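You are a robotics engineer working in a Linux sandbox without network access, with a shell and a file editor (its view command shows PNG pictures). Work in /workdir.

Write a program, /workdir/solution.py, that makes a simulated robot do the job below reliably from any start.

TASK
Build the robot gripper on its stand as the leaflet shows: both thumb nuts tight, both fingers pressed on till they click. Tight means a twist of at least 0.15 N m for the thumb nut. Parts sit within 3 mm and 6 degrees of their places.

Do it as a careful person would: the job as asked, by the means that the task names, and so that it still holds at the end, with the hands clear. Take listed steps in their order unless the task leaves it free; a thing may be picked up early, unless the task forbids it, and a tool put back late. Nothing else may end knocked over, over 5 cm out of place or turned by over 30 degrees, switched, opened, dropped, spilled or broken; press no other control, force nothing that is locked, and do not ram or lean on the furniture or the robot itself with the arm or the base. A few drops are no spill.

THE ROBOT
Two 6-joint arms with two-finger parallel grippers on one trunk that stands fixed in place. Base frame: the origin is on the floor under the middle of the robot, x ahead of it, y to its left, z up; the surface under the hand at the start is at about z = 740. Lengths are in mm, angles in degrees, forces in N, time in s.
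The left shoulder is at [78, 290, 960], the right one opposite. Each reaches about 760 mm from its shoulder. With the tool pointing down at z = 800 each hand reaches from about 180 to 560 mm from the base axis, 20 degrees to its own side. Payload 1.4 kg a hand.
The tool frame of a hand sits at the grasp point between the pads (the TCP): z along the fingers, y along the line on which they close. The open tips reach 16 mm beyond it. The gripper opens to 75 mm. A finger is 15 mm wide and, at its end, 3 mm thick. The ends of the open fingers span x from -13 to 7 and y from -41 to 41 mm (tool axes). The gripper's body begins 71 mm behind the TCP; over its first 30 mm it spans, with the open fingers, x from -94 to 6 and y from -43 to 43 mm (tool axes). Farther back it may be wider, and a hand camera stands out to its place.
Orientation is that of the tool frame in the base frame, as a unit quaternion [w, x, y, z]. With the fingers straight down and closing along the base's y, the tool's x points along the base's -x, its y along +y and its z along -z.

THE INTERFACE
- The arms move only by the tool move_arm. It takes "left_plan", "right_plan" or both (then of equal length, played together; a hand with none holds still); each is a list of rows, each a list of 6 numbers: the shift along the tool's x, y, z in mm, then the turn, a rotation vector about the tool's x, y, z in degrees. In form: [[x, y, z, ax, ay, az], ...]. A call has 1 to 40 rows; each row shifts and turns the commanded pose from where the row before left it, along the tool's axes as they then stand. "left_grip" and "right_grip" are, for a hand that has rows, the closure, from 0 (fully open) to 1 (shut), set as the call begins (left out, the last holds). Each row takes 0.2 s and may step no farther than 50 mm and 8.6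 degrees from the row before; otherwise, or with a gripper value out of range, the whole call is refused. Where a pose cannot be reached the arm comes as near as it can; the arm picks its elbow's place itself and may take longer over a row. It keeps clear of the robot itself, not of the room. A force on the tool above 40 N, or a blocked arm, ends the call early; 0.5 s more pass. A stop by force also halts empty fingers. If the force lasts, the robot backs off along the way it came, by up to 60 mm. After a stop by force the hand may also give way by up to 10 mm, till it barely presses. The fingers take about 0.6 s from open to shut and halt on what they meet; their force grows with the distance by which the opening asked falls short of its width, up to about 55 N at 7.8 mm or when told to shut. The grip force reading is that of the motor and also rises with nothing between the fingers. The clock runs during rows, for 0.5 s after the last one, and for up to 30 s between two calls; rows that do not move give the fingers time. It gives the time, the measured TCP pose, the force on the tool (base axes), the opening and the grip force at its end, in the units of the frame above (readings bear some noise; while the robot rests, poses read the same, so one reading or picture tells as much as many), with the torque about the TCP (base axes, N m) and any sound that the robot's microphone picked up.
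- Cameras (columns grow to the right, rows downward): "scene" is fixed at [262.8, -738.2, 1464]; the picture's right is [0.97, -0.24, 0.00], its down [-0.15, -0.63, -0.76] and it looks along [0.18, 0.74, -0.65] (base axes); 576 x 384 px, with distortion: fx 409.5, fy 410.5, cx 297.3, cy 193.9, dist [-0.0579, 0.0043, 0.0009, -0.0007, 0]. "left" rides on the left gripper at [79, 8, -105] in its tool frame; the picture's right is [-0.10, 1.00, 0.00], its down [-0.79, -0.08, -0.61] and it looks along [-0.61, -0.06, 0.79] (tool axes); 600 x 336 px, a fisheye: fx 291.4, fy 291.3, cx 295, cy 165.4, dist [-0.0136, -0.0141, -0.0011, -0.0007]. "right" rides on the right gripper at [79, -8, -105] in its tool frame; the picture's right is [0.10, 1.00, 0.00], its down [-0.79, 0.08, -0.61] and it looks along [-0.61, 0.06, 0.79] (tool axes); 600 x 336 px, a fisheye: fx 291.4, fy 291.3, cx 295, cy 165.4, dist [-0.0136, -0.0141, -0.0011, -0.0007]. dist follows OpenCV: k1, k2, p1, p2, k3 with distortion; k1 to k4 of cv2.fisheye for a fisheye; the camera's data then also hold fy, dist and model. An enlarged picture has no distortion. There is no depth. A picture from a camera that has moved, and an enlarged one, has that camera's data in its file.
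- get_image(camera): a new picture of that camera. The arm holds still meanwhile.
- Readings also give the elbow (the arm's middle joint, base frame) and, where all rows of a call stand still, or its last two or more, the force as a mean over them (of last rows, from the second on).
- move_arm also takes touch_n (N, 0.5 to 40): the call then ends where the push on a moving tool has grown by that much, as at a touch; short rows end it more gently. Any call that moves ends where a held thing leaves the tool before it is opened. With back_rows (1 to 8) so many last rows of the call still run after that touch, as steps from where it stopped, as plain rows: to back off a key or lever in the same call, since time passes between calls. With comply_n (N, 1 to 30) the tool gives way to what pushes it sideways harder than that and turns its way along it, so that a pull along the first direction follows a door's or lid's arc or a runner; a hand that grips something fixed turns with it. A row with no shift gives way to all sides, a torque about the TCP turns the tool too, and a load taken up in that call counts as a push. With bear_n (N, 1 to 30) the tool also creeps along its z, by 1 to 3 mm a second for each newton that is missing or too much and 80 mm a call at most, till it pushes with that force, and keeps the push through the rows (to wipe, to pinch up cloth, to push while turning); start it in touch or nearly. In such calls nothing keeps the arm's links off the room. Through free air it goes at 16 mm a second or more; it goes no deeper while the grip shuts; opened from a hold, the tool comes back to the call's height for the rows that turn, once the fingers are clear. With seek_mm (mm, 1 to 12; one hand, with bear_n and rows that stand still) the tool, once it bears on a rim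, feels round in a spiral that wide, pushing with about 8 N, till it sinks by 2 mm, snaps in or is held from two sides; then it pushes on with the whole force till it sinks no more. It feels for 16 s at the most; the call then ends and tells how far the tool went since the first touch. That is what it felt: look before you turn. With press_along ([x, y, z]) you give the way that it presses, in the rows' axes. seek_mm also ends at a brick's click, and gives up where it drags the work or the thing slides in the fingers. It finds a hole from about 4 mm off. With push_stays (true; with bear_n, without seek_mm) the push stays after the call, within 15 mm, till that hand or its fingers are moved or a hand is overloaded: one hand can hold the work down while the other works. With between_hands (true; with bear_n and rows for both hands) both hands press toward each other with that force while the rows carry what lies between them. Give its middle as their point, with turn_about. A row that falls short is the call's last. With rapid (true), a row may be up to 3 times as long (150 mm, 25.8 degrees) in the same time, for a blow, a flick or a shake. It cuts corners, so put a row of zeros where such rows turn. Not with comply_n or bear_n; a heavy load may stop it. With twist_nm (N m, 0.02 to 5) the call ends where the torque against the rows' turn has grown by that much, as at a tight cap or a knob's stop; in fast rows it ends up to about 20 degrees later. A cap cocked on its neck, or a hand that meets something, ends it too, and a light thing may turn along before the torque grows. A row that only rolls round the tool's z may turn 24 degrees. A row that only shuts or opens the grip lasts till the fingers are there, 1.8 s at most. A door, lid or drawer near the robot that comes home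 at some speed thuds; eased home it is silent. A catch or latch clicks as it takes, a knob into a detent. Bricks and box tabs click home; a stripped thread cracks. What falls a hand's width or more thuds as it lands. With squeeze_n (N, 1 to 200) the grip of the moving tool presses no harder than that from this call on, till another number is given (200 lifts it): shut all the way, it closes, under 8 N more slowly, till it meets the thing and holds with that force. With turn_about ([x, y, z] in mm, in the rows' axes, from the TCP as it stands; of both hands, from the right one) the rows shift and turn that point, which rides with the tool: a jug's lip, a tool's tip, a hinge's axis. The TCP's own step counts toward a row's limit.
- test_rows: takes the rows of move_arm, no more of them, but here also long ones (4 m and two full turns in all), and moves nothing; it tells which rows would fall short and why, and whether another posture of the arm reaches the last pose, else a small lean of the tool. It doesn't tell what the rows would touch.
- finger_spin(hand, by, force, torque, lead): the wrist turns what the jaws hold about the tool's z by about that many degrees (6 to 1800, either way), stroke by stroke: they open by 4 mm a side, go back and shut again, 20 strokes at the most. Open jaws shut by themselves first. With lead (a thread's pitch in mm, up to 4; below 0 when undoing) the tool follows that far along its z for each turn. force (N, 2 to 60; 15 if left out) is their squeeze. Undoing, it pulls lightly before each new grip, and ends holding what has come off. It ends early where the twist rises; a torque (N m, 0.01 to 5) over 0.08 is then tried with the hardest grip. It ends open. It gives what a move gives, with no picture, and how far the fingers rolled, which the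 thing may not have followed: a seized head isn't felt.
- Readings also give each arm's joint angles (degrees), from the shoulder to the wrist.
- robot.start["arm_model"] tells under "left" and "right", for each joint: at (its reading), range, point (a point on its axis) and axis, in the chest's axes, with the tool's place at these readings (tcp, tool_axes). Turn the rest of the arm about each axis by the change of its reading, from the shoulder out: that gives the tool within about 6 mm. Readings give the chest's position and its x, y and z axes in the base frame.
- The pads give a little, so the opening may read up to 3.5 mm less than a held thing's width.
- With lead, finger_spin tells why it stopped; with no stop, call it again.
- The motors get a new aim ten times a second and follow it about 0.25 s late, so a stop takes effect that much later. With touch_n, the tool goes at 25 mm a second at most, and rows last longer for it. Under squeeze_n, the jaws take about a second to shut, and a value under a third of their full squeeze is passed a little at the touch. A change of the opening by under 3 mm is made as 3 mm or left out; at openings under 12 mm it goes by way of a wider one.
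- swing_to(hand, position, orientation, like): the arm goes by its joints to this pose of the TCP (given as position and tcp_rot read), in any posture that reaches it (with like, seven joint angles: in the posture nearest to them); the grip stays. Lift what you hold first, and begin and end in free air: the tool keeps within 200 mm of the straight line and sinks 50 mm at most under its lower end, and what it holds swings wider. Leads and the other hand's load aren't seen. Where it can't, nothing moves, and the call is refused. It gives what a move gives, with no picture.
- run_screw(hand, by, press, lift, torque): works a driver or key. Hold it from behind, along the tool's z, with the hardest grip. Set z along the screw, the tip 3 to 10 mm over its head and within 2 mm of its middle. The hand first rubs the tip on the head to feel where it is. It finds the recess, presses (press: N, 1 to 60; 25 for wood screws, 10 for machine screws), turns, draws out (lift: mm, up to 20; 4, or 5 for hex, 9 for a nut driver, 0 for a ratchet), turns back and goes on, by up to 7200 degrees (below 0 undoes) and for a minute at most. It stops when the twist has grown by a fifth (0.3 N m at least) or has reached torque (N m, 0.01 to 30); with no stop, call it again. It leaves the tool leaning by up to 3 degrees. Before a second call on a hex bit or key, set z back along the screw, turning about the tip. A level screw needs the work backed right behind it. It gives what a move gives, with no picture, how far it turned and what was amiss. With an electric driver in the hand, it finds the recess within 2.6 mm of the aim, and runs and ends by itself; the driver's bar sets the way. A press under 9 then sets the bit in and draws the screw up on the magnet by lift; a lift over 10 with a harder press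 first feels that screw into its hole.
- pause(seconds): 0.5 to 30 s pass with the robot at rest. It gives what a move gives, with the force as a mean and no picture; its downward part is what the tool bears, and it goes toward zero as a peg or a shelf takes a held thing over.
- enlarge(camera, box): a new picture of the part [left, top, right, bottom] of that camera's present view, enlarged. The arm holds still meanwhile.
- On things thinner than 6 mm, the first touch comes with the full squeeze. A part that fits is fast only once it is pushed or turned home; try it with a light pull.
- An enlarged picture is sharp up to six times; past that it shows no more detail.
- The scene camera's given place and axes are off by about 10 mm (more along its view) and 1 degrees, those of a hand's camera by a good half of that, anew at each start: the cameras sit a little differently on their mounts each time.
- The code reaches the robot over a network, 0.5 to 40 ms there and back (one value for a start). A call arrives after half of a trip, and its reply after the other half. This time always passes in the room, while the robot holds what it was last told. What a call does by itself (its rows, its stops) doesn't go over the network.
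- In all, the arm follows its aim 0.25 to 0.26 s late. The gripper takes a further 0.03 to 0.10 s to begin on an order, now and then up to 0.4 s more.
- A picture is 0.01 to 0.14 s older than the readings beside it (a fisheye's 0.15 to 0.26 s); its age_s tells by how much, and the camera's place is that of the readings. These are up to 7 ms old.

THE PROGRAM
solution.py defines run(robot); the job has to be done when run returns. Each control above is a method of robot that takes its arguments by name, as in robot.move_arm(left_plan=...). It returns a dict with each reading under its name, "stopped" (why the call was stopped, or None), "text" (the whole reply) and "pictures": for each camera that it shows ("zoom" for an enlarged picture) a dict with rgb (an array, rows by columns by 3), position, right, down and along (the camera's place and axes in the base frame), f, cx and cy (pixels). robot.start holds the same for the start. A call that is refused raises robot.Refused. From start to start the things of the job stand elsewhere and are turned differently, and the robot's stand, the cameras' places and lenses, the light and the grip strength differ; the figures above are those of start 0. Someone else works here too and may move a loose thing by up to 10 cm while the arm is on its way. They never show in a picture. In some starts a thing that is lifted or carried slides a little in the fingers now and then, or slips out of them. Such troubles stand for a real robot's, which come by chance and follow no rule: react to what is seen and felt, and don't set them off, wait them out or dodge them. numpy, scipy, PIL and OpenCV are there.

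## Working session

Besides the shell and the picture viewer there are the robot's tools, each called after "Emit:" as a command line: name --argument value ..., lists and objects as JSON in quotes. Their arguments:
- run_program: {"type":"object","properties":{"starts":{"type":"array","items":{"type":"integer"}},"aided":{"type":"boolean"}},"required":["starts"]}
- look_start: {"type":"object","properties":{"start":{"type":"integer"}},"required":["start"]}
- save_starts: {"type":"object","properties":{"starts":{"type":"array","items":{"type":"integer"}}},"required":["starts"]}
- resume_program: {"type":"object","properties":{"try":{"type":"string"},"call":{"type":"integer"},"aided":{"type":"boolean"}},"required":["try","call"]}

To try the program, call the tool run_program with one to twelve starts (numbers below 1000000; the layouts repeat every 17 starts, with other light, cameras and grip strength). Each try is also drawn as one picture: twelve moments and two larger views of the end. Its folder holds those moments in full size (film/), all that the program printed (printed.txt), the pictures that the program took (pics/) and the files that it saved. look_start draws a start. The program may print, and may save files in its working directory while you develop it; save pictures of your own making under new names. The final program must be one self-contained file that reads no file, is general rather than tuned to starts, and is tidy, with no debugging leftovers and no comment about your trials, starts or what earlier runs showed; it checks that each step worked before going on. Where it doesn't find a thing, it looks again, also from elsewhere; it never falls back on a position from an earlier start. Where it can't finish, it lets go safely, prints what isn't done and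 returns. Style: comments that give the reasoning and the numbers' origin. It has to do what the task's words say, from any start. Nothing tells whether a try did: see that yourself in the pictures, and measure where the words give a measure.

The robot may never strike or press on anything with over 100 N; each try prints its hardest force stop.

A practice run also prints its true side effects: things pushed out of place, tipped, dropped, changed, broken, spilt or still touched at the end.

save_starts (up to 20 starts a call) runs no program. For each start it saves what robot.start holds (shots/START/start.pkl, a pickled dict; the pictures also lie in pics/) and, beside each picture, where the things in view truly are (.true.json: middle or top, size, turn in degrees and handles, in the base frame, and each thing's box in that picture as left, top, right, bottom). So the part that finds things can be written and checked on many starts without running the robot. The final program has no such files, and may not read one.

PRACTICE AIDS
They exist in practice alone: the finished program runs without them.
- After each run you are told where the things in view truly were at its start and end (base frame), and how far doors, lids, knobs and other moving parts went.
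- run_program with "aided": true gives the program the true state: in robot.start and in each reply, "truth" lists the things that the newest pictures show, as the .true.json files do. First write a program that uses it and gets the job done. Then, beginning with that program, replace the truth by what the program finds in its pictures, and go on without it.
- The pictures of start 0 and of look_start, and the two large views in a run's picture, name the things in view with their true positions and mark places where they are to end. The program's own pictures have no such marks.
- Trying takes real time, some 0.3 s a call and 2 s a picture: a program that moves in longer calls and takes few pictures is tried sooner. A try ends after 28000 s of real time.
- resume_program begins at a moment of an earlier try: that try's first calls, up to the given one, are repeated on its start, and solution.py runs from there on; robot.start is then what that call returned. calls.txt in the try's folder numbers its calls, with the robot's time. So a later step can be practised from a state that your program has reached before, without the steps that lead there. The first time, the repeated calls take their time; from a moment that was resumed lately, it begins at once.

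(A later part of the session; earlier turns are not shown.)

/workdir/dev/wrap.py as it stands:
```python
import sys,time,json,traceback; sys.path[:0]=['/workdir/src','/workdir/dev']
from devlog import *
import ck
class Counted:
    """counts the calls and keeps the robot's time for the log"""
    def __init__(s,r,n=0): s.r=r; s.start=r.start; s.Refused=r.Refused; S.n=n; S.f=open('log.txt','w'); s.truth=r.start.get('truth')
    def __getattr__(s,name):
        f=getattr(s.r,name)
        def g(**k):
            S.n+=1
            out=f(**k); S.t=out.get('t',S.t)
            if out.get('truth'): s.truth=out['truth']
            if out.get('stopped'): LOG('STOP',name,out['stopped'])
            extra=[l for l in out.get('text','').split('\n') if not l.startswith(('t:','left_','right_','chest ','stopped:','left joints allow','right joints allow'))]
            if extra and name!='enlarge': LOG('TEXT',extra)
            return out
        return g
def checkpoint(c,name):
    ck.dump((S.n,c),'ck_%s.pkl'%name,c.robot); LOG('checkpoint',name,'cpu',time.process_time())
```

```bash
cd /workdir; cat src/i_grasp.py
```

```text
from h_find import *


# ----------------------------------------------------------------------------------------------
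# Choosing grips: which arm takes a part how, and whether it has to set it down on the way.
# ----------------------------------------------------------------------------------------------

STANDOFF = 55.0  # the hand stops this far short of a part, to look at it
REGRASP = 7.0  # what setting a part down and taking it anew costs, on the scale of the grips' costs
# Turns of a hand out of true that the closing jaws make good: one jaw raised, more lean, another heading.
SKEWS = np.array(list(product((0, -8, 8, -16, 16), (0, -3.3, 3.3), (0, -10, 10, -20, 20, -28, 28))), float)


class Stuck(Halt):
    """There is no way on from here that the planner knows."""


class Holds:
    """Ways to hold a part: for each the tool's pose in the part's frame, the width and a cost."""

    def __init__(self, found, taken=False):
        self.found = found
        self.tools, self.widths, self.costs = (np.array(v, float) for v in zip(*found))
        self.corners = np.array([hand_corners(w + 10) for w in self.widths])
        self.taken = np.arange(len(found)) >= len(found) - taken  # the last one may be the grip that a hand has now


def own_depth(model, T, width):
    """How far a hand at T, in a part's frame, keeps off that part; its body has to keep 4 mm more."""
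    inside = apply(inv(T), model.skin())
    return min(hand_depth(inside, width).min(), BODY_BULK.depth(inside).min() - 4)


@lru_cache(maxsize=None)
def holds_of(kind):
    found = []
    for axis, width, point, cost in kind.grips:
        for y in (axis, -axis):
            for angle in range(0, 360, 10):
                z = turn(angle * y) @ np.roll(axis, 1)
                R = np.c_[np.cross(y, z), y, z]
                T = pose(R, point - R @ PINCH)
                found.append((T, width, cost))
                # Where the part lies too low for that, the jaws take less of it and keep 2.5 mm off the table.
                for rest in kind.rests:
                    rise = 2.5 - apply(rest @ T, hand_corners(width))[:, 2].min()
                    if 0.7 < rise < 7.5 and abs(rest[2, :3] @ y) < 0.1 and rest[2, :3] @ z < -0.5:
                        found.append((shift(*rise * rest[2, :3]) @ T, width, cost + 0.2 * rise))
    # The jaws have to close on the right place even if the hand comes 2 mm too far.
    return Holds([(T, width, cost) for T, width, cost in found if own_depth(kind.model, T @ shift(0, 0, 2), width) > -0.6])


def skewed(tools, skews):
    """Rows of tool poses, each row turned about the jaws' tips by one of the skews."""
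    tips = tools @ np.r_[PINCH, 1]
    facing = spin(2, np.degrees(np.arctan2(-tools[..., 0, 1], tools[..., 1, 1])))
    roll, pitch, yaw = (spin(k, skews[:, k, None]) for k in range(3))
    R = facing @ yaw @ roll @ pitch @ np.swapaxes(facing, -1, -2) @ tools[..., :3, :3]
    return poses(R, tips[..., :3] - R @ PINCH)


class Site:
    """A pose at which an arm is to take or leave a part, with a cost for each hold. The costs come
    from the reach alone at first; check() adds what the surroundings allow."""

    def __init__(self, room, arm, thing, holds, W, extra=0.0, step=None, skews=SKEWS[:1]):
        self.room, self.arm, self.thing, self.holds, self.step = room, arm, thing, holds, step
        self.parts, self.checked = np.tile(W @ thing.kind.turns, (len(skews), 1, 1)), {}
        skews = np.repeat(skews, len(thing.kind.turns), 0)
        self.skewed = np.hypot(skews[:, 0], skews[:, 2])
        self.tools = self.parts[:, None] @ holds.tools
        if skews.any():
            self.tools = skewed(self.tools, skews)
        floor = (holds.corners @ self.tools[..., 2, :3, None])[..., 0].min(-1) + self.tools[..., 2, 3] - room.table
        rise = np.clip(2.2 - floor, 0, 3.0 * skews.any())
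        self.tools[..., 2, 3] += rise
        floor += rise
        usable = (self.tools[..., 2, 2] < -0.15) & (floor > np.where(holds.taken, -10, 1.8))
        tools = self.tools[usable]
        raised, backed = shift(0, 0, step.clear + 8 if step else 30) @ tools, tools @ shift(0, 0, -STANDOFF)
        margin = np.min([arm.margin(arm.chain.joints(T)) for T in ([tools, raised] if step else [tools, raised, backed])], 0)
        margin += 2.5 * np.broadcast_to(holds.taken, usable.shape)[usable]
        leaning = np.degrees(np.arccos(np.clip(-tools[:, 2, 2], -1, 1)))
        # The camera sees best from 20 to 60 degrees above a part; from straight above the jaws hide its foot.
        view = np.degrees(np.arcsin(unit(tools[:, :3, :3] @ (arm.mount()[:3, 3] - PINCH))[:, 2]))
        cost = (leaning / 45) ** 2 + (np.maximum(16 - margin, 0) / 7) ** 2 + np.maximum(4 - floor[usable], 0) / 2
        cost += np.maximum(np.abs(view - 40) - 22, 0) / (7 if step else 25) + np.maximum(5 - view, 0) / 4
        self.table = np.full(usable.shape, np.inf)
        self.table[usable] = np.where(margin > 4, cost, np.inf)
        self.table += (self.skewed[:, None] / 8) ** 1.5 + rise + extra
        self.costs = self.table.min(0)

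    def check(self, h):
        """Settle the cost of a hold, and the best of the part's equal turns for it."""
        room, width, best = self.room, self.holds.widths[h], (np.inf, None, None)
        least = 0.3 if self.holds.taken[h] else 2.0
        for s in np.argsort(self.table[:, h]):
            if self.table[s, h] >= best[0]:
                break
            T = self.tools[s, h]
            if self.step:
                way = [shift(0, 0, up) @ T for up in np.arange(self.step.drop(self.holds.tools[h], width), self.step.clear + 8, 15)]
            else:
                way = [T, T @ shift(0, 0, -0.4 * STANDOFF), T @ shift(0, 0, -STANDOFF), shift(0, 0, 15) @ T]
            shut = min([room.hand_gap(W, width, [self.thing], floor=False) for W in way[:None if self.step else 1]], default=0.0)
            for spare, dearer in ((12, 0), (7, 0.7)) if self.step else ((22, 0), (11, 1.0)):
                opening, gap = min(width + spare + self.skewed[s] / 2, OPEN), shut
                if self.skewed[s]:
                    gap = min(gap, own_depth(self.thing.model, inv(self.parts[s]) @ T, opening))
                for W in way:
                    if gap >= least:
                        gap = min(gap, room.hand_gap(W, opening, [self.thing], floor=False))
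                cost = self.table[s, h] + dearer + (max(7 - gap, 0) / 3) ** 2
                if gap >= least and cost < best[0] and room.link_gap(self.arm, self.arm.chain.joints(T)) > 8:
                    best = min(best, (cost + self.blind(s, T), s, opening), key=lambda b: b[0])
        self.costs[h], self.checked[h] = best[0], best[1:]

    def blind(self, s, T):
        """The cost of what other things hide of the part from the hand's camera."""
        skin, up = self.thing.model.skin(), shift(0, 0, self.step.rim + 3 if self.step else 0)
        marks = apply(up @ self.parts[s], skin[::len(skin) // 24])
        eyes = [(up @ T @ shift(0, 0, -back) @ self.arm.mount())[:3, 3] for back in ((0,) if self.step else (0, STANDOFF))]
        return 12 * np.mean([self.room.hidden(eye, marks, [self.thing]).mean() ** 2 for eye in eyes])

    def choice(self, h):
        """The part's pose, the tool's pose and the opening for a checked hold."""
        s, opening = self.checked[h]
        return self.parts[s], self.tools[s, h], opening


class Planner(Finder):
    def __init__(self, robot):
        super().__init__(robot)
        self.placed = {}  # the part that each finished step has put in

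    def free_spots(self, thing):
        """The roomiest place in each of five strips of the table, from right to left."""
        spots = []
        for middle in (-280, -130, 0, 130, 280):
            grid = np.array([(x, middle + y, self.table + 8) for x in range(240, 481, 20) for y in range(-60, 61, 20)])
            room = np.min([bulk_of(t.model).depth(apply(inv(t.pose), grid)) - (50 if t is self.stand else 0)
                           for t in self.standing([thing])] + [wall.depth(grid) - 40 for wall in self.walls], 0)
            score = np.minimum(room, thing.model.radius + 60) - 0.1 * norm(grid[:, :2] - [340, middle])
            if room[score.argmax()] > 0.3 * thing.model.radius + 15:
                spots.append(grid[score.argmax()] - [0, 0, 8])
        return spots

    def stopovers(self, thing):
        """Poses in which a part could be set down, with what each costs beyond a plain regrasp."""
        kind, found = thing.kind, []
        for spot in self.free_spots(thing):
            for k, rest in enumerate(kind.rests):
                upright = abs(rest[2, 2]) > 0.99
                for angle in range(0, (kind.period or 1) if upright else 360, 30):
                    W = pose(rot_z(angle)) @ rest
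                    W = shift(*spot) @ shift(*-apply(W, kind.model.middle)[:2]) @ W
                    if self.part_gap(kind.model, W, [thing], floor=False) > 15:
                        cost = (k > (kind is FINGER)) + 2.0 * (kind is BOARD) + max(300 - spot[0], 0) / 40
                        found.append((W, cost))
        return found

    def plan(self, thing, step=None, shunned=()):
        """The next leg of the cheapest way to bring a part to its seat, or with no step to a free spot:
        (hold, site), where it is to be taken or, if it is in hand, left. Holds like the shunned ones cost more."""
        holds, holder = holds_of(thing.kind), self.holder(thing)
        if holder:
            holds = Holds(holds.found + [(inv(holder.held[1]), holder.span, 0.0)], taken=True)
        own = np.array([np.where(holds.taken, np.inf, holds.costs)] * 2)

        def site(arm, W, at=None, **more):
            alike = [norm((holds.tools[:, :3, :3] - T[:3, :3]).reshape(-1, 9)) < 0.4
                     for one, T, seated in shunned if one is arm and seated == bool(at)]
            return Site(self, arm, thing, holds, W, (6.0 if at else 2.5) * sum(alike), at, **more)

        starts = None if holder else [site(arm, thing.pose) for arm in self.arms]
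        cost, sites = np.inf, [[], []]
        if step:
            sites = [[site(arm, step.seat(self), step)] for arm in self.arms]
            cost, path = self.cheapest(holder, starts, sites, np.zeros(1), own)
        if cost > REGRASP + 4:
            stops = self.stopovers(thing)
            sites = [known + [Site(self, arm, thing, holds, *s) for s in stops] for arm, known in zip(self.arms, sites)]
            final = np.r_[0, np.full(len(stops), np.inf)] if step else np.zeros(len(stops))
            cost, path = self.cheapest(holder, starts, sites, final, own)
            if cost > 2 * REGRASP + 12 and not holder and (thing.kind.period or lean(thing.pose) > 20):
                starts = [site(arm, thing.pose, skews=SKEWS) for arm in self.arms]
                cost, path = self.cheapest(holder, starts, sites, final, own)
        if cost == np.inf:
            raise Stuck("no grip brings the %s to its place" % thing.kind.name)
        LOG('plan', thing, cost, [(s.arm.side[0], 'seat' if s.step else s.choice(h)[0][:2, 3].round(), int(holds.widths[h]), round(180 - lean(s.choice(h)[1])), s.costs[h]) + (('skew', s.skewed[s.checked[h][0]]) if s.skewed[s.checked[h][0]] else ()) for h, s in path])  # dev
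        S.path = path  # dev
        return path[0]

    def cheapest(self, holder, starts, sites, final, own):
        """Shortest path over sites and holds. sites lists the same poses for each arm, and final is 0
        for those where the path may end. The sites on the best path are checked until it stands."""
        between = np.array([[site.costs for site in row] for row in sites]).reshape(2, len(final), own.shape[1])
        for _ in range(3000 if len(final) else 0):
            # With n regrasps left: the cost to come for a part left at each site, and for one in hand.
            onward, ahead = [final], [(between + final[:, None]).min(1)]
            for _ in range(3 if final.max() > 0 else 0):
                onward.append(np.minimum(final, (between + (own + ahead[-1])[:, None]).min((0, 2)) + REGRASP))
                ahead.append((between + onward[-1][:, None]).min(1))
            if holder:
                total = np.full(own.shape, np.inf)
                total[self.arms.index(holder), -1] = ahead[-1][self.arms.index(holder), -1]
            else:
                total = np.array([site.costs for site in starts]) + own + ahead[-1]
            if total.min() == np.inf:
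                break
            a, h = np.unravel_index(total.argmin(), total.shape)
            path = [] if holder else [(a, None, h)]
            for n in reversed(range(len(onward))):
                m = (between[a, :, h] + onward[n]).argmin()
                path.append((a, m, h))
                if final[m] == 0:
                    break
                a, h = np.unravel_index((between[:, m] + own + ahead[n - 1]).argmin(), own.shape)
                path.append((a, m, h))
            legs = [(h, starts[a] if m is None else sites[a][m]) for a, m, h in path]
            if all(h in site.checked for h, site in legs):
                return total.min(), legs
            for (a, m, h), (_, site) in zip(path, legs):
                if h not in site.checked:
                    site.check(h)
                    if m is not None:
                        between[a, m, h] = site.costs[h]
        return np.inf, None

    def ease(self, thing):
        """What the best grip on a part costs where it lies."""
        best = np.inf
        for arm in self.arms:
            site = Site(self, arm, thing, holds_of(thing.kind), thing.pose)
            for h in np.argsort(site.costs + site.holds.costs):
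                if site.costs[h] + site.holds.costs[h] >= best:
                    break
                site.check(h)
                best = min(best, site.costs[h] + site.holds.costs[h])
        return best

    def walled_in(self):
        """Loose parts by the stand that the growing gripper would shut off before their turn."""
        found, things, placed = [], self.things, self.placed
        self.things, self.placed = [t for t in things if t.built or not t.kind], dict(placed)
        for step in (s for s in STEPS if s not in placed):
            near = [t for t in things if t.kind is step.kind and not t.built and norm(t.middle() - self.stand.middle()) < 170]
            found += [t for t in near if t not in found and self.ease(t) > 6]
            self.placed[step] = Thing(step.kind, step.seat(self))
            self.things.append(self.placed[step])
        self.things, self.placed = things, placed
        return found


# ----------------------------------------------------------------------------------------------
# The leaflet's steps.
# ----------------------------------------------------------------------------------------------

class Step:
    """Put a part at a place in the stand's frame, or in the frame of the part from an earlier step.

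    rim: the height over the seat at which the part meets its guide; play: how far off it may be there.
    clear: the height from which it is lowered straight. flush: it is as wide as what it sits on."""

    def __init__(self, kind, place, rim, play, clear=0.0, flush=False, on=None, thread=0.0):
        self.kind, self.place, self.rim, self.play, self.flush, self.on = kind, place, rim, play, flush, on
        self.clear, self.thread, self.click = max(clear, rim + 10), thread, kind is FINGER
        self.socket = np.array([0, -10.15 * self.click, 0])  # where the part is best pushed

    def seat(self, room):
        return (room.placed[self.on].pose if self.on else room.stand.pose) @ self.place

    def drop(self, hold, width):
        """Jaws that reach below a flush part let go of it this high, and it slides home on the studs."""
        return max(0.0, 2.0 - apply(hold, hand_corners(width))[:, 2].min()) if self.flush else 0.0


HALF = pose(rot_z(180))
MOTOR_STEP = Step(MOTOR, shift(0, 0, 37.6), 10, 0.5, clear=25)
DECK_STEP = Step(DECK, shift(0, 0, 79.9), 35.4, 1.2, flush=True)
RACK_STEPS = [Step(RACK, T @ shift(-16, -17.5, 85.9), 10.6, 0.6, clear=32) for T in (np.eye(4), HALF)]
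FINGER_STEPS = [Step(FINGER, shift(-5.5, 9.55, 21.5), 12.5, 1.0, on=step) for step in RACK_STEPS]
MAST_STEP = Step(MAST, shift(0, -58, 30.2), 14, 0.7)
STEPS = [MOTOR_STEP,
         Step(CAPACITOR, shift(32, 0, 37.6), 7.8, 0.5, clear=45),
         Step(BOARD, shift(-32, 0, 37.6), 10.7, 0.5, clear=45),
         Step(SHELL, shift(0, 0, 33.9), 3.7, 1.3, clear=92),
         DECK_STEP,
         Step(PINION, shift(0, 0, 48.3), 9.7, 1.0, on=MOTOR_STEP),
         *RACK_STEPS,
         Step(COVER, shift(0, 0, 96.5), 23.4, 1.0, flush=True),
         *[Step(NUT, shift(x, 0, 108.3), 7, 1.0, thread=6.0) for x in STUDS],
         *FINGER_STEPS,
         *[Step(PAD, shift(0, 8.46, 43), 23, 1.4, on=step) for step in FINGER_STEPS],
         MAST_STEP,
         Step(CAMERA, shift(0, 0, 51), 9, 1.4, on=MAST_STEP)]
```

```bash
cd /workdir; cat src/k_screw.py src/l_main.py src/devlog.py dev/devrun.py dev/exp1.py
```

```text
from j_work import *


# ----------------------------------------------------------------------------------------------
# Running a thumb nut down. Most studs lie beyond the reach of an upright hand, so the hand leans
# and swings round the stud, stroke by stroke.
# ----------------------------------------------------------------------------------------------

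NUT_OPENING = 35.0  # leaves 6 mm on each side of the head for the swing back
SWING_STEP = 6.0  # degrees
PITCH = 1.0  # mm a turn
TWIST = 0.3  # N m: the task asks for 0.15, and the joints' friction blurs the reading by about 0.1


class Screwer(Fitter):
    def best_swing(self, thing, seat):
        """The arm, and the tool's poses in the nut's frame, of the longest clockwise swing that is free."""
        tried, best = [], (0.0, None, None)
        for arm, slant in product(self.arms, range(-45, 46, 5)):
            R = rot_y(180 + slant)
            holds = poses(spin(2, -np.arange(0, 720, SWING_STEP)), (0, 0, 0)) @ pose(R, 14 * Z - R @ PINCH)
            margins = [arm.margin(arm.chain.joints(shift(0, 0, up) @ seat @ holds)) for up in (-6, 0, 25)]
            tried.append((arm, holds, np.min(margins, 0) > 5, 1 - abs(slant) / 150))
        for arm, holds, usable, worth in sorted(tried, key=lambda t: -t[3] * len(longest_run(t[2]))):
            run = longest_run(usable)
            if len(run) * worth <= best[0]:
                break
            tools = shift(0, 0, -6) @ seat @ holds[run]
            run = run[longest_run([self.hand_gap(T, NUT_OPENING, [thing]) > 2.5
                                   and self.link_gap(arm, arm.chain.joints(T)) > 8 for T in tools])]
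            best = max(best, (len(run) * worth, arm, holds[run]), key=lambda b: b[0])
        if best[0] < 8:
            raise Stuck("no hand can turn the thumb nut")
        LOG('swing', best[1].side, SWING_STEP * (len(best[2]) - 1), 180 - lean(best[2][0]))  # dev
        return best[1:]

    def stroke(self, arm, tools, hard):
        """Grip at the first of some tool poses, swing through them, and let go. The end of a hard stroke
        is slow, as the robot feels a twist only then; tells whether that twist came to TWIST."""
        path, tight = arm.chain.joints(tools), False
        quick = path[-8 if hard else -1::-3][::-1]
        arm.follow(np.vstack([np.tile(path[0], (4, 1)), quick]), 0, free=False, rapid=True, squeeze_n=200 if hard else 22)
        if hard and arm.relax():
            arm.follow(path[-7:], rest=0, free=False, twist_nm=TWIST)
            tight = "torque" in (arm.reply["stopped"] or "")
        LOG('  stroke', hard, tight, arm.width, arm.moment[2], arm.read[5])  # dev
        arm.relax(opening=NUT_OPENING)
        if arm.lost_aim:
            arm.find_aim()
        return tight

    def tighten(self, step):
        """Run a nut down with a light grip, watching its height. Then turn it with the hardest grip until
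        the robot has twice felt the twist. The jaws slip at about 0.5 N m, which does the thread no harm."""
        thing, seat = self.placed[step], step.seat(self)
        thing.pose = seat @ shift(0, 0, self.offset(thing, step)[1][2])
        arm, holds = self.best_swing(thing, seat)
        cameras = [arm] + self.post_watcher(arm, seat @ holds[::3], thing, thing.pose)
        self.travel(arm, arm.chain.joints(shift(0, 0, 25) @ seat @ holds[0]), NUT_OPENING, rest=0)
        descent = PITCH * SWING_STEP * (len(holds) - 1) / 360
        felt, expected = 0, np.inf
        for _ in range(9):
            arm.find_aim()
            self.observe(cameras, thing, step, 0.4)
            height = self.offset(thing, step)[1][2] + step.thread
            LOG(' nut at', height, expected)  # dev
            hard = height < 1.0 or height > expected + 0.6 or felt > 0
            for _ in range(int(max(2.2 if hard else min(height - 0.2, 2.2), 1.01 * descent) / descent)):
                thing.pose = seat @ shift(0, 0, max(height, 0) - step.thread)
                self.swing_back(arm, thing.pose @ holds)
                felt = felt + 1 if self.stroke(arm, thing.pose @ holds, hard) else 0
                expected = height = height - descent * (felt == 0)
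                if felt >= 2 and height < 2:
                    thing.pose = seat @ shift(0, 0, -step.thread)
                    return self.retreat(arm)
        self.retreat(arm)
        raise Stuck("a thumb nut won't get tight")

    def swing_back(self, arm, tools):
        """Bring the open hand to the first of the poses of a swing, by way of those in between."""
        now = norm((tools[:, :3, :3] - arm.tool()[:3, :3]).reshape(-1, 9)).argmin()
        if now > 3:
            arm.follow(arm.chain.joints(tools[:now - 2:3][::-1]), free=False, rapid=True)
        else:
            arm.glide(tools[0], 9)


def longest_run(flags):
    """The indices of the longest stretch of true flags."""
    edges = np.flatnonzero(np.diff(np.r_[0, flags, 0])).reshape(-1, 2)
    return np.arange(*max(edges, key=lambda e: e[1] - e[0], default=(0, 0)))
from k_screw import *


# ----------------------------------------------------------------------------------------------
# The whole job: the steps in their order, and what to do when one of them goes wrong.
# ----------------------------------------------------------------------------------------------

class Builder(Screwer):
    def __init__(self, robot):
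        super().__init__(robot)
        self.done = []

    def search(self, kind, step=None):
        """Look for a part: in its seat if it went missing there, then round its last place, then everywhere."""
        places, near = self.tiles(35), self.last_seen
        self.last_seen = None
        if near is not None:
            if step and norm((near - step.seat(self)[:3, 3])[:2]) < 40 + kind.model.radius and self.fell_in(step):
                return
            spot = np.r_[near[:2], self.table]
            ring = [spot + rot_z(a) @ [130, 0, 0] for a in (0, 180, 90, 270)]
            places = [spot] + [p for p in ring if self.walls[1].depth(p + [0, 0, 5]) > 0 and p[0] > 180] + sorted(places, key=lambda p: norm(p - spot))
        if not self.survey(places, None, [kind]) and not self.survey(self.tiles(-25), None, [kind]):
            raise Stuck("the %s is nowhere to be seen" % kind.name)

    def fell_in(self, step):
        """Whether a part that went missing over its seat is to be seen in it or on its rim."""
        thing = Thing(step.kind, step.seat(self))
        cameras = self.watch_with_both(thing)
        self.things.append(thing)
        try:
            self.check_seat(cameras, thing, step, step.rim, 0.3)
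        except Halt:
            pass
        self.last_seen = None
        return thing in self.things

    def watch_with_both(self, thing):
        """Point both cameras at a part of the assembly, from different sides."""
        first, second = sorted(self.arms, key=lambda arm: norm(thing.middle() - arm.chain.foot))
        if not self.look_at(first, thing.middle(), 60, (230, 330), (35, 60)):
            raise Halt("no view of the %s" % thing.kind.name)
        return [first] + self.post_watcher(first, [first.tool()], thing, thing.pose)

    def recover(self):
        """Get both hands free, and know their places again."""
        for arm in self.arms:
            if arm.lost_aim:
                arm.find_aim()
            if arm.held:
                self.check_hold(arm)
            elif arm.opening < 1:
                arm.relax(opening=arm.width + 14)
            if self.gap(arm, arm.joints(), alone=True) < 10:
                self.lift(arm, 25) if arm.held else self.retreat(arm)
            arm.forget_fix()

    def leg(self, thing, step):
        """Take the next leg of a part's way; tells whether it has arrived. A grip that fails is shunned."""
        h, site = self.plan(thing, step, self.shunned)
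        part, _, opening = site.choice(h)
        arm, carried = site.arm, site.arm.held is not None
        try:
            if not carried:
                self.fetch(thing, h, site)
            elif site.step:
                self.fit_part(arm, step, part, opening)
            else:
                self.set_down(arm, part, opening)
        except Halt:
            self.shunned.append((arm, site.holds.tools[h], bool(site.step)))
            raise
        for hand in self.arms:
            hand.forget_fix()
        return carried and site.step is step

    def pick(self, kind, step):
        """The part in hand, or else the loose one of a kind that is nearest to the seat."""
        held = [arm.held[0] for arm in self.arms if arm.held]
        return (held + sorted(self.loose(kind), key=lambda t: norm(t.middle() - step.seat(self)[:3, 3])))[0]

    def bring(self, kind, step=None, thing=None):
        """Bring a part of a kind to its seat, or a given one to a free spot, whatever happens on the way."""
        self.shunned, trouble = [], None
        for _ in range(24):
            try:
                if trouble:
                    trouble = self.recover()
                if self.last_seen is not None or sum(t.kind is kind and not t.built for t in self.things) == 0:
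                    self.search(kind, step)
                if step in self.placed or (not step and thing not in self.things):
                    return
                thing = self.pick(kind, step) if step else thing
                if self.leg(thing, step):
                    return
            except Stuck:
                if not (step and thing and self.make_room(thing)):
                    raise
            except (Halt, self.robot.Refused) as halt:
                LOG('HALT', halt)  # dev
                trouble = halt
        raise Stuck(str(trouble or "the %s never got to its place" % kind.name))

    def make_room(self, thing):
        """Move the nearest loose neighbour of a part that no grip can get at."""
        near = [t for t in self.standing([thing]) if t.kind and not t.built and t.kind not in (BOARD, MAST, COVER)
                and norm(t.middle() - thing.middle()) < 130 + t.model.radius]
        if near and thing in self.standing():
            neighbour = min(near, key=lambda t: norm(t.middle() - thing.middle()) - t.model.radius)
            self.bring(neighbour.kind, thing=neighbour)
            return True
        return False

    def fasten(self, step):
        for attempt in range(4):
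            try:
                return self.tighten(step)
            except (Halt, self.robot.Refused) as halt:
                LOG('HALT', halt)  # dev
                if attempt == 3:
                    raise
                self.recover()

    def set_aside(self):
        """Take loose parts away from the stand while they can still be reached."""
        for thing in self.walled_in():
            try:
                self.bring(thing.kind, thing=thing)
            except Stuck:
                self.let_go()

    def build(self):
        for arm in self.arms:
            arm.find_aim()
        self.find_all()
        self.set_aside()
        for step in STEPS:
            self.bring(step.kind, step)
            if step.thread:
                self.fasten(step)
            self.done.append(step)

    def final_check(self):
        pass

    def let_go(self):
        """Put a part that is still in hand on the table."""
        for arm in self.arms:
            for _ in range(3):
                try:
                    self.recover()
                    if arm.held:
                        self.leg(arm.held[0], None)
                except (Halt, self.robot.Refused):
                    continue

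    def withdraw(self):
        """Leave everything standing, with both hands empty and far from it."""
        self.let_go()
        for arm in self.arms + self.arms[:1]:
            self.park(arm)


def run(robot):
    builder = Builder(robot)
    try:
        builder.build()
    except (Halt, robot.Refused) as halt:
        print("Stopped:", halt)
    finally:
        builder.withdraw()
        left = [step.kind.name for step in STEPS if step not in builder.done]
        print("Not done: " + ", ".join(left) if left else "The gripper is built.")
import numpy as np, pickle, os
np.set_printoptions(precision=2,suppress=True,linewidth=200)
class S: f=None; t=0; n=0; k=0
def fmt(x):
    if isinstance(x,(float,np.floating)): return '%.2f'%x
    if isinstance(x,(list,tuple)): return '['+' '.join(fmt(v) for v in x)+']'
    return str(x)
def LOG(*a):
    if S.f: print('%4d %6.1f'%(S.n,S.t),*[fmt(x) for x in a],file=S.f,flush=True)
def KEEP(name,picture,solids):
    """store a picture with its fitted models for later viewing"""
    if not S.f: return
    import cv2, ck
    S.k+=1; os.makedirs('k',exist_ok=True)
    d=dict(jpg=cv2.imencode('.jpg',picture.rgb[...,::-1],[1,95])[1],f=picture.f,centre=picture.centre,pose=picture.pose,grey=picture.grey,width=picture.arm.width,mount=picture.arm.mount(),solids=solids)
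    ck.dump(d,'k/%04d_%d_%s.pkl'%(S.n,S.k,name.replace(' ','_')))
def DATA(name,**k):
    if S.f: pickle.dump((name,S.n,S.t,k),open('data.pkl','ab'))
from wrap import *
from l_main import *
import json
def snap(c):
    c.table=c.stand.pose[2,3]-FEET
    for t in c.things[1:]:
        rests=[shift(0,0,18)] if t.kind is COVER else [shift(0,0,5.7)] if t.kind in (BOARD,MAST) else t.kind.rests if t.kind else [np.eye(4)]
        r=max(rests,key=lambda r:r[2,:3]@t.pose[2,:3]); W=pose(rot_z(heading(t.pose@inv(r))))@r
        t.pose=shift(*(t.middle()-apply(W,t.model.middle))[:2],c.table)@W
def setup(robot):
    cfg=json.load(open('/workdir/dev/cfg.json'))
    r=Counted(robot)
    if cfg.get('resume'):
        S.n,c=ck.load(cfg['resume'],r)
        c.__class__=Builder
        for k,v in dict(placed={},shunned=[],last_seen=None).items(): c.__dict__.setdefault(k,v)
        c.__dict__.setdefault('done',list(c.placed))
        for t in c.things: t.likely=max(t.likely,SURE)
        if 'found' in cfg['resume']: snap(c)
        for a in c.arms: a.__dict__.setdefault('snapped',False); a.__dict__.setdefault('fixed',False); a.__dict__.setdefault('span',0); a.__dict__.setdefault('kick',np.tile([0.12,0,0,-0.1,-0.05,0],(2,1)))
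    else:
        c=Builder(r)
        for a in c.arms: a.find_aim()
        c.find_all(); checkpoint(c,'found')
    return c,cfg
def run(robot):
    c=None
    try:
        c,cfg=setup(robot)
        if not c.placed: c.set_aside(); checkpoint(c,'0')
        for k,step in enumerate(STEPS[:cfg['until']]):
            if step not in c.done:
                c.bring(step.kind,step)
                if step.thread: c.fasten(step)
                c.done.append(step)
                checkpoint(c,str(k+1))
        if cfg['until']>=17: c.final_check(); c.withdraw()
    except Exception: LOG(traceback.format_exc())
    print('done',len(c.done) if c else None)
from devrun import *
import devrun
def nominal(c,step): return (nominal(c,step.on) if step.on else c.stand.pose)@step.place
def report(c,tag):
    R=c.stand.pose[:3,:3].T; out=[]
    for k in (6,13,7,14):
        st=STEPS[k]; t=c.placed[st]; N=nominal(c,st); N=N@c.nearest_turn(t.kind,inv(N)@t.pose,np.eye(4))
        out+=[R@(t.middle()-apply(N,t.model.middle))]+([R@turn_of(t.pose[:3,:3]@N[:3,:3].T)] if k<10 else [])
    LOG('ABS',tag,*[o.round(1) for o in out])
def final_check(c):
    pads=STEPS[13:15]
    mid=Thing(PAD,c.stand.pose@shift(0,0,140))
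    cams=c.watch_with_both(mid)
    def look(tag):
        for st in pads: c.observe(cams,c.placed[st],st,0.5,25)
        report(c,tag)
    for k in range(7):
        look(k); c.robot.pause(seconds=30)
    # straighten one finger by closing the jaws on it at its nominal place
    for fst,axis in ((STEPS[11],1),(STEPS[12],0)):
        for a in c.arms: a.forget_fix()
        f=c.placed[fst]; holds=holds_of(FINGER); best=(np.inf,)
        for arm in c.arms:
            site=Site(c,arm,f,holds,nominal(c,fst))
            for h in np.argsort(site.costs):
                if site.costs[h]>=best[0]: break
                if abs(holds.tools[h][axis,1])<.9: continue
                site.check(h)
                if site.costs[h]<best[0]: best=(site.costs[h],h,site)
        LOG('grip',best[:2])
        if len(best)<2: continue
        _,h,site=best; arm=site.arm; part,tool,opening=site.choice(h)
        LOG(arm.side,holds.widths[h],180-lean(tool),opening,apply(holds.tools[h],PINCH))
        w=c.post_watcher(arm,[tool,tool@shift(0,0,-STANDOFF)],f,f.pose)
        c.travel(arm,arm.chain.joints(tool@shift(0,0,-STANDOFF)),opening); arm.find_aim()
        cams=[arm]+w; pst=STEPS[STEPS.index(fst)+2]
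        c.observe(cams,c.placed[pst],pst,.5,25); arm.glide(tool,12,rest=2)
        for _ in range(3):
            c.observe(cams,c.placed[pst],pst,.5,25); now=arm.tool(); miss=delta_of(inv(now)@tool); LOG('miss',miss)
            if abs(miss[1])<.6: break
            arm.nudge(now[:3,3],(miss.reshape(2,3)@now[:3,:3].T).ravel(),np.repeat([0.7,2.0],3))
        arm.wait(6,opening=0,squeeze_n=15); LOG('shut',arm.width)
        c.observe(cams,c.placed[pst],pst,.5,25); report(c,'held')
        arm.wait(3,opening); c.retreat(arm)
        for k in range(4):
            c.observe(cams,c.placed[pst],pst,.5,25); report(c,'after'); c.robot.pause(seconds=15)
Builder.final_check=final_check
```

```bash
cd /workdir; cat src/e_arm.py src/c_chain.py
```

```text
from d_shapes import *


# ----------------------------------------------------------------------------------------------
# One arm: its readings, its errors, and moves that allow for the friction in its joints.
# ----------------------------------------------------------------------------------------------

# A joint follows only once its aim leads it by a dead band. Degrees, from slow moves both ways all
# over the workspace: a fixed part, and a part for each 300 mm of the hand's lever about the joint.
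BAND = np.array([0.37, 0.05, 0.30, 0.60, 0.70, 0.58])
BAND_PER_LOAD = np.array([0.0, 0.92, 0.50, 0.90, 0.30, 0.0])
SAG = np.array([0.0, -0.08, -0.18, 0.0, 0.0, 0.0])  # where the middle of the band lies, for each 300 mm
STIFFNESS = np.radians([80.0, 80.0, 80.0, 10.0, 10.0, 10.0]) * 1000  # N mm for each degree of lead

# What sets the true pose apart from the read one, with usual values and their spread: the joints'
# zeros (6), their sag under the hand's weight (6), their play (6), the camera's seat on the hand (6),
# and the shift (3) and tilt (2) of the arm's foot.
USUAL_ERRORS = np.r_[0, 0, -0.5, 0, 0, 0, 0, 0.42, 0.49, 1.13, 1.84, 0, -0.19, -0.05, -0.02, -0.05, -0.12, -0.12,
                     np.zeros(6), 2.77, -0.43, -2.37, 0, -0.86]
ERROR_SPREAD = np.r_[0.45, 0.2, 0.25, 2.7, 1.5, 2.2, 0.01, 0.1, 0.15, 0.2, 0.4, 0.01, np.full(6, 0.03),
                     4, 4, 9, 0.45, 0.45, 0.45, 1.3, 1.3, 1.3, 0.22, 0.22]

# The robot stops a hand that comes near its own body. These balls on the hand (x, y, z, radius) and
# this corner of the shoulder beam (x, lowest z, highest z) match what test_rows tells, to about 12 mm.
GUARD_BALLS = np.array([(-22, 32, -46, 34), (-22, -32, -46, 34), (-73, 0, -149, 46), (79, 0, -125, 15), (0, 0, 0, 6)], float)
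GUARD_BEAM = 171, 800, 864
UPPER_ARM_RADIUS = 54


class Halt(Exception):
    """A step can't go on as planned."""


class Arm:
    def __init__(self, robot, side):
        self.robot, self.side = robot, side
        self.told = Chain(robot.start["arm_model"][side], np.array(robot.start["chest position"], float))
        # The readings are best for a hand that hangs 330 mm before its shoulder, whatever the zeros are.
        hanging = pose(rot_y(180), self.told.foot * [1, 1, 0] + [330, 0, 900])
        self.drift = self.told.jacobian(self.told.joints(hanging))[:3]
        self.errors = USUAL_ERRORS.copy()
        self.forget_fix()
        self.lens = robot.start["pictures"][side]
        self.trim = np.zeros((2, 6))  # what the dead bands lately came to beyond BAND, backward and forward
        self.kick = np.tile([0.12, 0, 0, -0.1, -0.05, 0], (2, 1))  # the same for short pulses
        self.opening = OPEN  # as ordered
        self.greys = []  # the middling colour of each wide picture, which is the table's
        self.held, self.span = None, 0.0  # (thing, its pose in the tool frame), and its width there
        self.lost_aim = True  # the commanded pose is known only roughly until the next swing_to
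        self.snapped = False  # whether the microphone has caught a snap
        self.take(robot.start)
        self.aim = self.read.copy()
        self.told_mount = inv(self.told.tool(self.read)) @ camera_pose(self.lens)

    def take(self, reply):
        """Merge the joint readings (good to 0.04 degrees) with the pose reading (0.15 mm, 0.05 degrees)."""
        q = np.array(reply[self.side + "_joint angles"], float)[JOINTS]
        told = pose(Rotation.from_quat(np.roll(reply[self.side + "_tcp_rot"], -1)).as_matrix(),
                    reply[self.side + "_position"])
        T, weight = self.told.tool(q), np.repeat([0.04 / 0.15, 0.04 / 0.05], 3)
        J = self.told.jacobian(q) * weight[:, None]
        miss = np.r_[told[:3, 3] - T[:3, 3], turn_of(told[:3, :3] @ T[:3, :3].T)] * weight
        self.read = q + np.linalg.solve(J.T @ J + np.eye(6), J.T @ miss)
        self.width = float(reply[self.side + "_width"])
        self.force = np.array(reply[self.side + "_contact_force"], float)
        self.moment = np.array(reply[self.side + "_moment"], float)
        self.reply = reply
        self.snapped = self.snapped or "snap" in reply.get("text", "")

    # The true pose ---------------------------------------------------------------------------

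    def true_chain(self, errors):
        return self.told.as_built(errors[24:27] - self.drift @ errors[:6], errors[27:])

    def forget_fix(self):
        """Close pictures correct the chain for one place and posture; go back to the one for all places."""
        self.chain, self.fixed = self.true_chain(self.errors), False

    def loads(self, q):
        """The lever of the hand's weight about each joint, in units of 300 mm."""
        places, turns = self.told.links(q)
        weight = places[3] + 55 * turns[3][..., 2]
        levers = [np.sum((weight - p) * turns[0][..., 0], -1) for p in places[:3]]
        nod = -self.chain.sign * np.cross(turns[1][..., 0], weight - places[3])[..., 2]
        return np.stack([0 * nod] + levers + [nod, 0 * nod], -1) / 300

    def band(self, q):
        return BAND + BAND_PER_LOAD * np.abs(self.loads(q))

    def lift(self, q):
        """The lead that bears the part in hand, which the robot's own controller knows nothing of."""
        weight = self.held[0].kind.mass * 9.81 if self.held else 0.0
        return np.degrees(self.told.jacobian(q)[2]) * weight / STIFFNESS

    def at_rest(self):
        """The aims that lie in the middle of the dead bands."""
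        return self.read + SAG * self.loads(self.read) + self.lift(self.read)

    def slack(self):
        """Where each joint stands in its play, from -1 to 1."""
        return np.clip((self.aim - self.read) / (0.7 * self.band(self.read)), -1, 1)

    def bias(self, q, slack, errors=None):
        errors = self.errors if errors is None else errors
        return errors[:6] + errors[6:12] * self.loads(q) + errors[12:18] * slack

    def joints(self):
        return self.read + self.bias(self.read, self.slack())

    def tool(self):
        return self.chain.tool(self.joints())

    def mount(self, errors=None):
        return self.told_mount @ delta((self.errors if errors is None else errors)[18:24])

    def camera(self):
        return self.tool() @ self.mount()

    def margin(self, q):
        """Degrees from true joint angles to the limits, which hold for the read ones; 3 mm to the
        robot's guard count as a degree."""
        read = q - self.errors[:6]
        (shoulder, elbow, _, wrist), turns = self.told.links(np.nan_to_num(read))
        balls = wrist[..., None, :] + (self.told.hand + GUARD_BALLS[:, :3]) @ np.swapaxes(turns[3], -1, -2)
        front, low, high = GUARD_BEAM
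        beam = np.hypot(np.maximum(balls[..., 0] - front, 0), np.maximum(np.abs(balls[..., 2] - (low + high) / 2) - (high - low) / 2, 0))
        to, along = balls - shoulder[..., None, :], unit(elbow - shoulder)[..., None, :]
        upper = norm(to - np.maximum((to * along).sum(-1), -60)[..., None] * along) - UPPER_ARM_RADIUS
        return np.minimum(self.chain.margin(read), ((np.minimum(beam, upper) - GUARD_BALLS[:, 3]).min(-1) - 8) / 3)

    # Moves -----------------------------------------------------------------------------------

    def send(self, aims, opening=None, **options):
        """Play commanded joint angles, a row for each; steps that are too long for a row are split.
        Tells whether the call ran to its end."""
        rows, before, longest = [], self.aim, 3 if options.get("rapid") else 1
        was = self.aim, self.read  # dev
        for aim in aims:
            for count in range(1, 60):
                tools = self.told.tool(np.linspace(before, aim, count + 1))
                steps = np.array([delta_of(inv(a) @ b) for a, b in zip(tools, tools[1:])])
                if norm(steps[:, :3]).max() < 49 * longest and norm(steps[:, 3:]).max() < 8.5 * longest:
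                    break
            rows += steps.tolist()
            before = aim
        if opening is not None:
            self.opening = float(np.clip(opening, 0, OPEN))
        for first in range(0, len(rows), 40):
            order = {self.side + "_plan": rows[first:first + 40], self.side + "_grip": 1 - self.opening / OPEN}
            self.take(self.robot.move_arm(**order, **options))
            if self.reply["stopped"] or "out of reach" in self.reply["text"]:
                self.aim, self.lost_aim = self.read.copy(), True
                return False
        self.aim = np.array(before, float)
        DATA('send', side=self.side, was=was, aims=aims, read=self.read, band=self.band(self.read), loads=self.loads(self.read), held=self.held and self.held[0].kind.name, trim=self.trim, force=self.force)  # dev
        return True

    def lead(self, path):
        """The aims under which the true joints follow a path: each moving joint is led by its dead
        band, and one that has nothing to do keeps its aim. Also gives each joint's last direction."""
        start = self.joints()
        path = np.vstack([start, path])
        moving = np.ptp(path, axis=0) > 0.025
        aims, way, now = [], np.zeros(6), self.aim - start
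        for before, q in zip(path, path[1:]):
            way = np.where(moving & (np.abs(q - before) > 0.004), np.sign(q - before), way)
            band = self.band(q) + np.where(way > 0, self.trim[1], self.trim[0])
            aims.append(np.where(way != 0, q - self.bias(q, way) + way * band + self.lift(q), start + now))
        return np.array(aims), way

    def follow(self, path, opening=None, rest=1, free=True, **options):
        """Move along true joint angles, and stand still for rest rows. In free air, what the joints
        fall short by goes into the dead bands for the next move."""
        aims, way = self.lead(path)
        done = self.send(np.vstack([aims, np.tile(aims[-1], (rest, 1))]), opening, **options)
        DATA('follow', goal=path[-1], got=self.joints(), way=way, free=free, rest=rest, J=self.chain.jacobian(self.joints()))  # dev
        if done and free and rest:
            short = np.clip((path[-1] - self.joints()) * way, -0.5, 0.5)
            self.trim = np.clip(self.trim + 0.35 * short * [way < 0, way > 0], -0.5, 0.5)
        return done

    def paced(self, corners, step=42.0):
        """A joint path through corners, at step mm a row, easing off toward its end."""
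        corners = np.vstack([self.joints(), corners])
        fine = np.vstack([np.linspace(a, b, 12, endpoint=False) for a, b in zip(corners, corners[1:])] + [corners[-1]])
        tools = self.chain.tool(fine)
        turned = np.degrees(norm((tools[1:, :3, :3] - tools[:-1, :3, :3]).reshape(-1, 9)) / np.sqrt(2))
        along = np.r_[0, np.cumsum(np.maximum(norm(np.diff(tools[:, :3, 3], axis=0)), 5.6 * turned) + 1e-6)]
        marks, pace = [along[-1]], min(step, 3.0)
        while marks[-1] > 1.3 * pace:
            marks.append(marks[-1] - pace)
            pace = min(step, 2.4 * pace)
        return np.array([np.interp(marks[::-1], along, angle) for angle in fine.T]).T

    def straight(self, goal, start=None):
        """Joint angles along the straight line to a tool pose, 6 mm apart at most."""
        start = self.tool() if start is None else start
        change = turn_of(goal[:3, :3] @ start[:3, :3].T)
        shares = np.linspace(0, 1, int(max(norm(goal[:3, 3] - start[:3, 3]) / 6, norm(change) / 3)) + 2)[1:]
        path = self.chain.joints(poses(np.array([turn(s * change) for s in shares]) @ start[:3, :3],
                                       start[:3, 3] + np.outer(shares, goal[:3, 3] - start[:3, 3])))
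        if self.margin(path).min() < 0.5:
            raise Halt("out of the %s arm's reach" % self.side)
        return path

    def glide(self, goal, step=14.0, opening=None, **options):
        return self.follow(self.paced(self.straight(goal), step), opening, **options)

    def nudge(self, point, miss, tolerance):
        """Make up for a small miss (shift of a point, turn) with as few joints as will do, since each
        adds an error of its own. A joint that is led steadily sticks and then jumps by half a degree, so
        it gets a pulse instead; afterwards all aims rest in the middle of their dead bands."""
        J, miss = self.chain.jacobian(self.joints(), point) / tolerance[:, None], miss / tolerance
        cost, step = miss @ miss, None
        for mask in range(1, 64):
            used = (mask >> np.arange(6)) % 2 == 1
            tried = np.zeros(6)
            tried[used] = np.linalg.solve(J[:, used].T @ J[:, used] + 0.02 * np.eye(used.sum()), J[:, used].T @ miss)
            left = np.sum((J @ tried - miss) ** 2) + np.sum((J * used * (0.04 + 0.15 * np.abs(tried))) ** 2)
            if left < cost:
                cost, step = left, tried
        if step is None:
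            return False
        way, before = np.sign(step), self.joints()
        rest = self.at_rest()
        pulse = rest + way * (self.band(self.read) + np.where(way > 0, self.kick[1], self.kick[0])) + step / 0.75
        self.send([pulse, pulse, rest + step])
        short = np.clip((step - self.joints() + before) * way, -0.3, 0.3)
        self.kick = np.clip(self.kick + 0.8 * short * [way < 0, way > 0], -0.6, 1.0)
        LOG('   nudge', step, self.joints() - before)  # dev
        return True

    def push(self, point, force, rows=4):
        """Lead the joints so far that the hand pushes with a force (N, base axes) at a point."""
        torque = np.degrees(self.chain.jacobian(self.joints(), point)[:3].T @ force)
        aim = self.read + torque / STIFFNESS + np.tanh(torque / STIFFNESS / 0.3) * self.band(self.read)
        return self.send(np.vstack([np.linspace(self.aim, aim, rows + 1)[1:], aim, aim]))

    def relax(self, rows=1, opening=None):
        """Take the lead off all joints, so that the hand bears on nothing."""
        return self.send(np.linspace(self.aim, self.at_rest(), rows + 1)[1:], opening)

    def wait(self, rows=1, opening=None, **options):
        return self.send(np.tile(self.aim, (rows, 1)), opening, **options)

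    def find_aim(self):
        """Rows are steps from the commanded pose, which drifts from the one reckoned here by about 1 mm in
        30 calls, and which a stop leaves unknown. A swing to the very place of the hand fixes it again."""
        aim = self.at_rest()
        T = self.told.tool(aim)
        try:
            self.take(self.robot.swing_to(hand=self.side, position=T[:3, 3].tolist(),
                                          orientation=np.roll(Rotation.from_matrix(T[:3, :3]).as_quat(), 1).tolist(),
                                          like=np.insert(aim, 2, 0).tolist()))
        except self.robot.Refused:
            return
        if not self.reply["stopped"]:
            self.aim, self.lost_aim = aim, False

    # Pictures --------------------------------------------------------------------------------

    def pixel(self, point):
        """Where a point (camera frame) lies in the plain fisheye picture."""
        angle = np.arctan2(norm(point[..., :2]), point[..., 2])
        bent = angle * (1 + sum(k * angle ** (2 * i + 2) for i, k in enumerate(self.lens["dist"])))
        return self.lens["f"] * bent[..., None] * unit(point[..., :2]) + [self.lens["cx"], self.lens["cy"]]

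    def picture(self, centre, radius):
        """An enlarged picture of a ball round centre (base frame), with the state of the arm."""
        seen = apply(inv(self.camera()), centre)
        size = np.array(self.lens["rgb"].shape[1::-1])
        half = np.clip(self.lens["f"] * np.arctan(radius / norm(seen)), 50, size[1] / 2)  # 50: sixfold
        middle = np.clip(self.pixel(seen), half, size - half)
        box = np.r_[middle - half, middle + half].round().astype(int).tolist()
        picture = Picture(self.robot.enlarge(camera=self.side, box=box)["pictures"]["zoom"])
        picture.arm, picture.read, picture.slack = self, self.read.copy(), self.slack()
        picture.pose, picture.hand = self.camera(), (hand_model(round(self.width, 1)), inv(self.mount()))
        if radius >= 100 or not self.greys:
            self.greys.append(np.median(picture.logs[::4, ::4].reshape(-1, 3), 0))
        picture.grey = np.median(self.greys, 0)
        return picture
from b_fit import *
from copy import copy


# ----------------------------------------------------------------------------------------------
# The arm's kinematics. Joint angles are six numbers in degrees; arrays of them are taken as well.
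# ----------------------------------------------------------------------------------------------

JOINTS = [0, 1, 3, 4, 5, 6]  # of the seven angles in a reading, the third belongs to no joint


def spin(axis, degrees):
    """Rotation matrices about the x, y or z axis (0, 1, 2) for an array of angles."""
    a = np.radians(degrees)
    out = np.zeros(np.shape(a) + (3, 3))
    i, j = (axis + 1) % 3, (axis + 2) % 3
    out[..., axis, axis] = 1
    out[..., i, i] = out[..., j, j] = np.cos(a)
    out[..., j, i] = np.sin(a)
    out[..., i, j] = -out[..., j, i]
    return out


def poses(rotations, places):
    out = np.zeros(np.broadcast_shapes(rotations.shape[:-2], np.shape(places)[:-1]) + (4, 4))
    out[..., :3, :3], out[..., :3, 3], out[..., 3, 3] = rotations, places, 1
    return out


class Chain:
    """An upright swivel, three parallel hinges, and two wrist axes that meet in a point. The
    lengths are taken from the robot's own arm model."""

    def __init__(self, model, chest):
        point, axis = np.array(model["point"], float)[JOINTS] + chest, np.array(model["axis"], float)[JOINTS]
        at = np.array(model["at"], float)[JOINTS]
        self.limits = np.array(model["range"], float)[JOINTS]
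        self.sign = np.sign(axis[0, 2])  # the left arm mirrors the right one
        self.foot = np.r_[point[0, :2], point[1, 2]]
        self.shoulder = norm(point[1] - self.foot)
        self.upper, self.fore = norm(point[2] - point[1]), norm(point[3] - point[2])
        self.crank = at[1] + at[2] - np.degrees(np.arccos((point[3, 2] - point[2, 2]) / self.fore))
        wrist = point[4] + axis[4] * (axis[4] @ (point[5] - point[4]))
        self.neck = norm(wrist - point[3])
        self.hand = np.array(model["tool_axes"], float) @ (np.array(model["tcp"]) + chest - wrist)
        self.tilt = np.eye(3)

    def moved(self, T):
        chain = copy(self)
        chain.foot, chain.tilt = apply(T, self.foot), T[:3, :3] @ self.tilt
        return chain

    def as_built(self, offset, tilt):
        """The same arm with its foot shifted and tilted, and with the lengths that pictures bear out."""
        chain = self.moved(about(self.foot, np.r_[offset, tilt, 0]))
        chain.upper, chain.fore, chain.neck = self.upper - 0.3, self.fore - 0.44, self.neck + 0.14
        chain.hand = self.hand + [-0.6, 0.2, -2.2]
        return chain

    def links(self, q):
        """Places of shoulder, elbow, wrist hinge and wrist point, and the rotations after joints 1, 4, 5, 6."""
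        q = np.asarray(q, float)
        swivel = self.tilt @ spin(2, self.sign * q[..., 0])
        pitches = np.cumsum(q[..., 1:4], -1) - [0, self.crank, 0]
        places = [self.foot + self.shoulder * swivel[..., 0]]
        for k, length in enumerate((self.upper, self.fore, self.neck)):
            a = np.radians(pitches[..., k, None])
            places.append(places[-1] + length * (np.sin(a) * swivel[..., 0] + np.cos(a) * swivel[..., 2]))
        pitched = swivel @ spin(1, pitches[..., 2])
        nodded = pitched @ spin(0, self.sign * (q[..., 4] - 90))
        return places, (swivel, pitched, nodded, nodded @ spin(2, self.sign * q[..., 5]))

    def tool(self, q):
        places, turns = self.links(q)
        return poses(turns[3], places[3] + turns[3] @ self.hand)

    def jacobian(self, q, point=None):
        """Shift (mm) of the TCP or another point and turn (degrees), in base axes, for each degree of each joint."""
        places, turns = self.links(q)
        axes = np.array([self.sign * turns[0][:, 2]] + [turns[0][:, 1]] * 3
                        + [self.sign * turns[1][:, 0], self.sign * turns[2][:, 2]])
        point = places[3] + turns[3] @ self.hand if point is None else point
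        arms = point - np.array([self.foot] + places + places[3:])
        return np.vstack([np.radians(np.cross(axes, arms)).T, axes.T])

    def joints(self, T):
        """Joint angles, elbow up, for tool poses; NaN where the arm is too short."""
        R = self.tilt.T @ T[..., :3, :3]
        wrist = (T[..., :3, 3] - self.foot) @ self.tilt - R @ self.hand
        azimuth = np.degrees(np.arctan2(wrist[..., 1], wrist[..., 0]))
        R = spin(2, -azimuth) @ R
        nod = -np.degrees(np.arcsin(np.clip(R[..., 1, 2], -1, 1)))
        pitch = np.degrees(np.arctan2(R[..., 0, 2], R[..., 2, 2])) % 360
        roll = np.degrees(np.arctan2(R[..., 1, 0], R[..., 1, 1]))
        r = norm(wrist[..., :2]) - self.shoulder - self.neck * np.sin(np.radians(pitch))
        z = wrist[..., 2] - self.neck * np.cos(np.radians(pitch))
        cos = (r * r + z * z - self.upper ** 2 - self.fore ** 2) / (2 * self.upper * self.fore)
        bend = np.arccos(np.where(np.abs(cos) <= 1, cos, np.nan))
        rise = np.degrees(np.arctan2(r, z) - np.arctan2(self.fore * np.sin(bend), self.upper + self.fore * cos))
        elbow = np.degrees(bend) + self.crank
        return np.stack([self.sign * azimuth, rise, elbow, pitch - rise - elbow,
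                         90 + self.sign * nod, self.sign * roll], -1)

    def margin(self, q):
        """Degrees to the nearest joint limit, or to a stretched elbow; far below zero out of reach."""
        low = np.maximum(self.limits[:, 0], [-np.inf, -np.inf, self.crank + 15, -np.inf, -np.inf, -np.inf])
        return np.nan_to_num(np.minimum(q - low, self.limits[:, 1] - q).min(-1), nan=-999.0)
```

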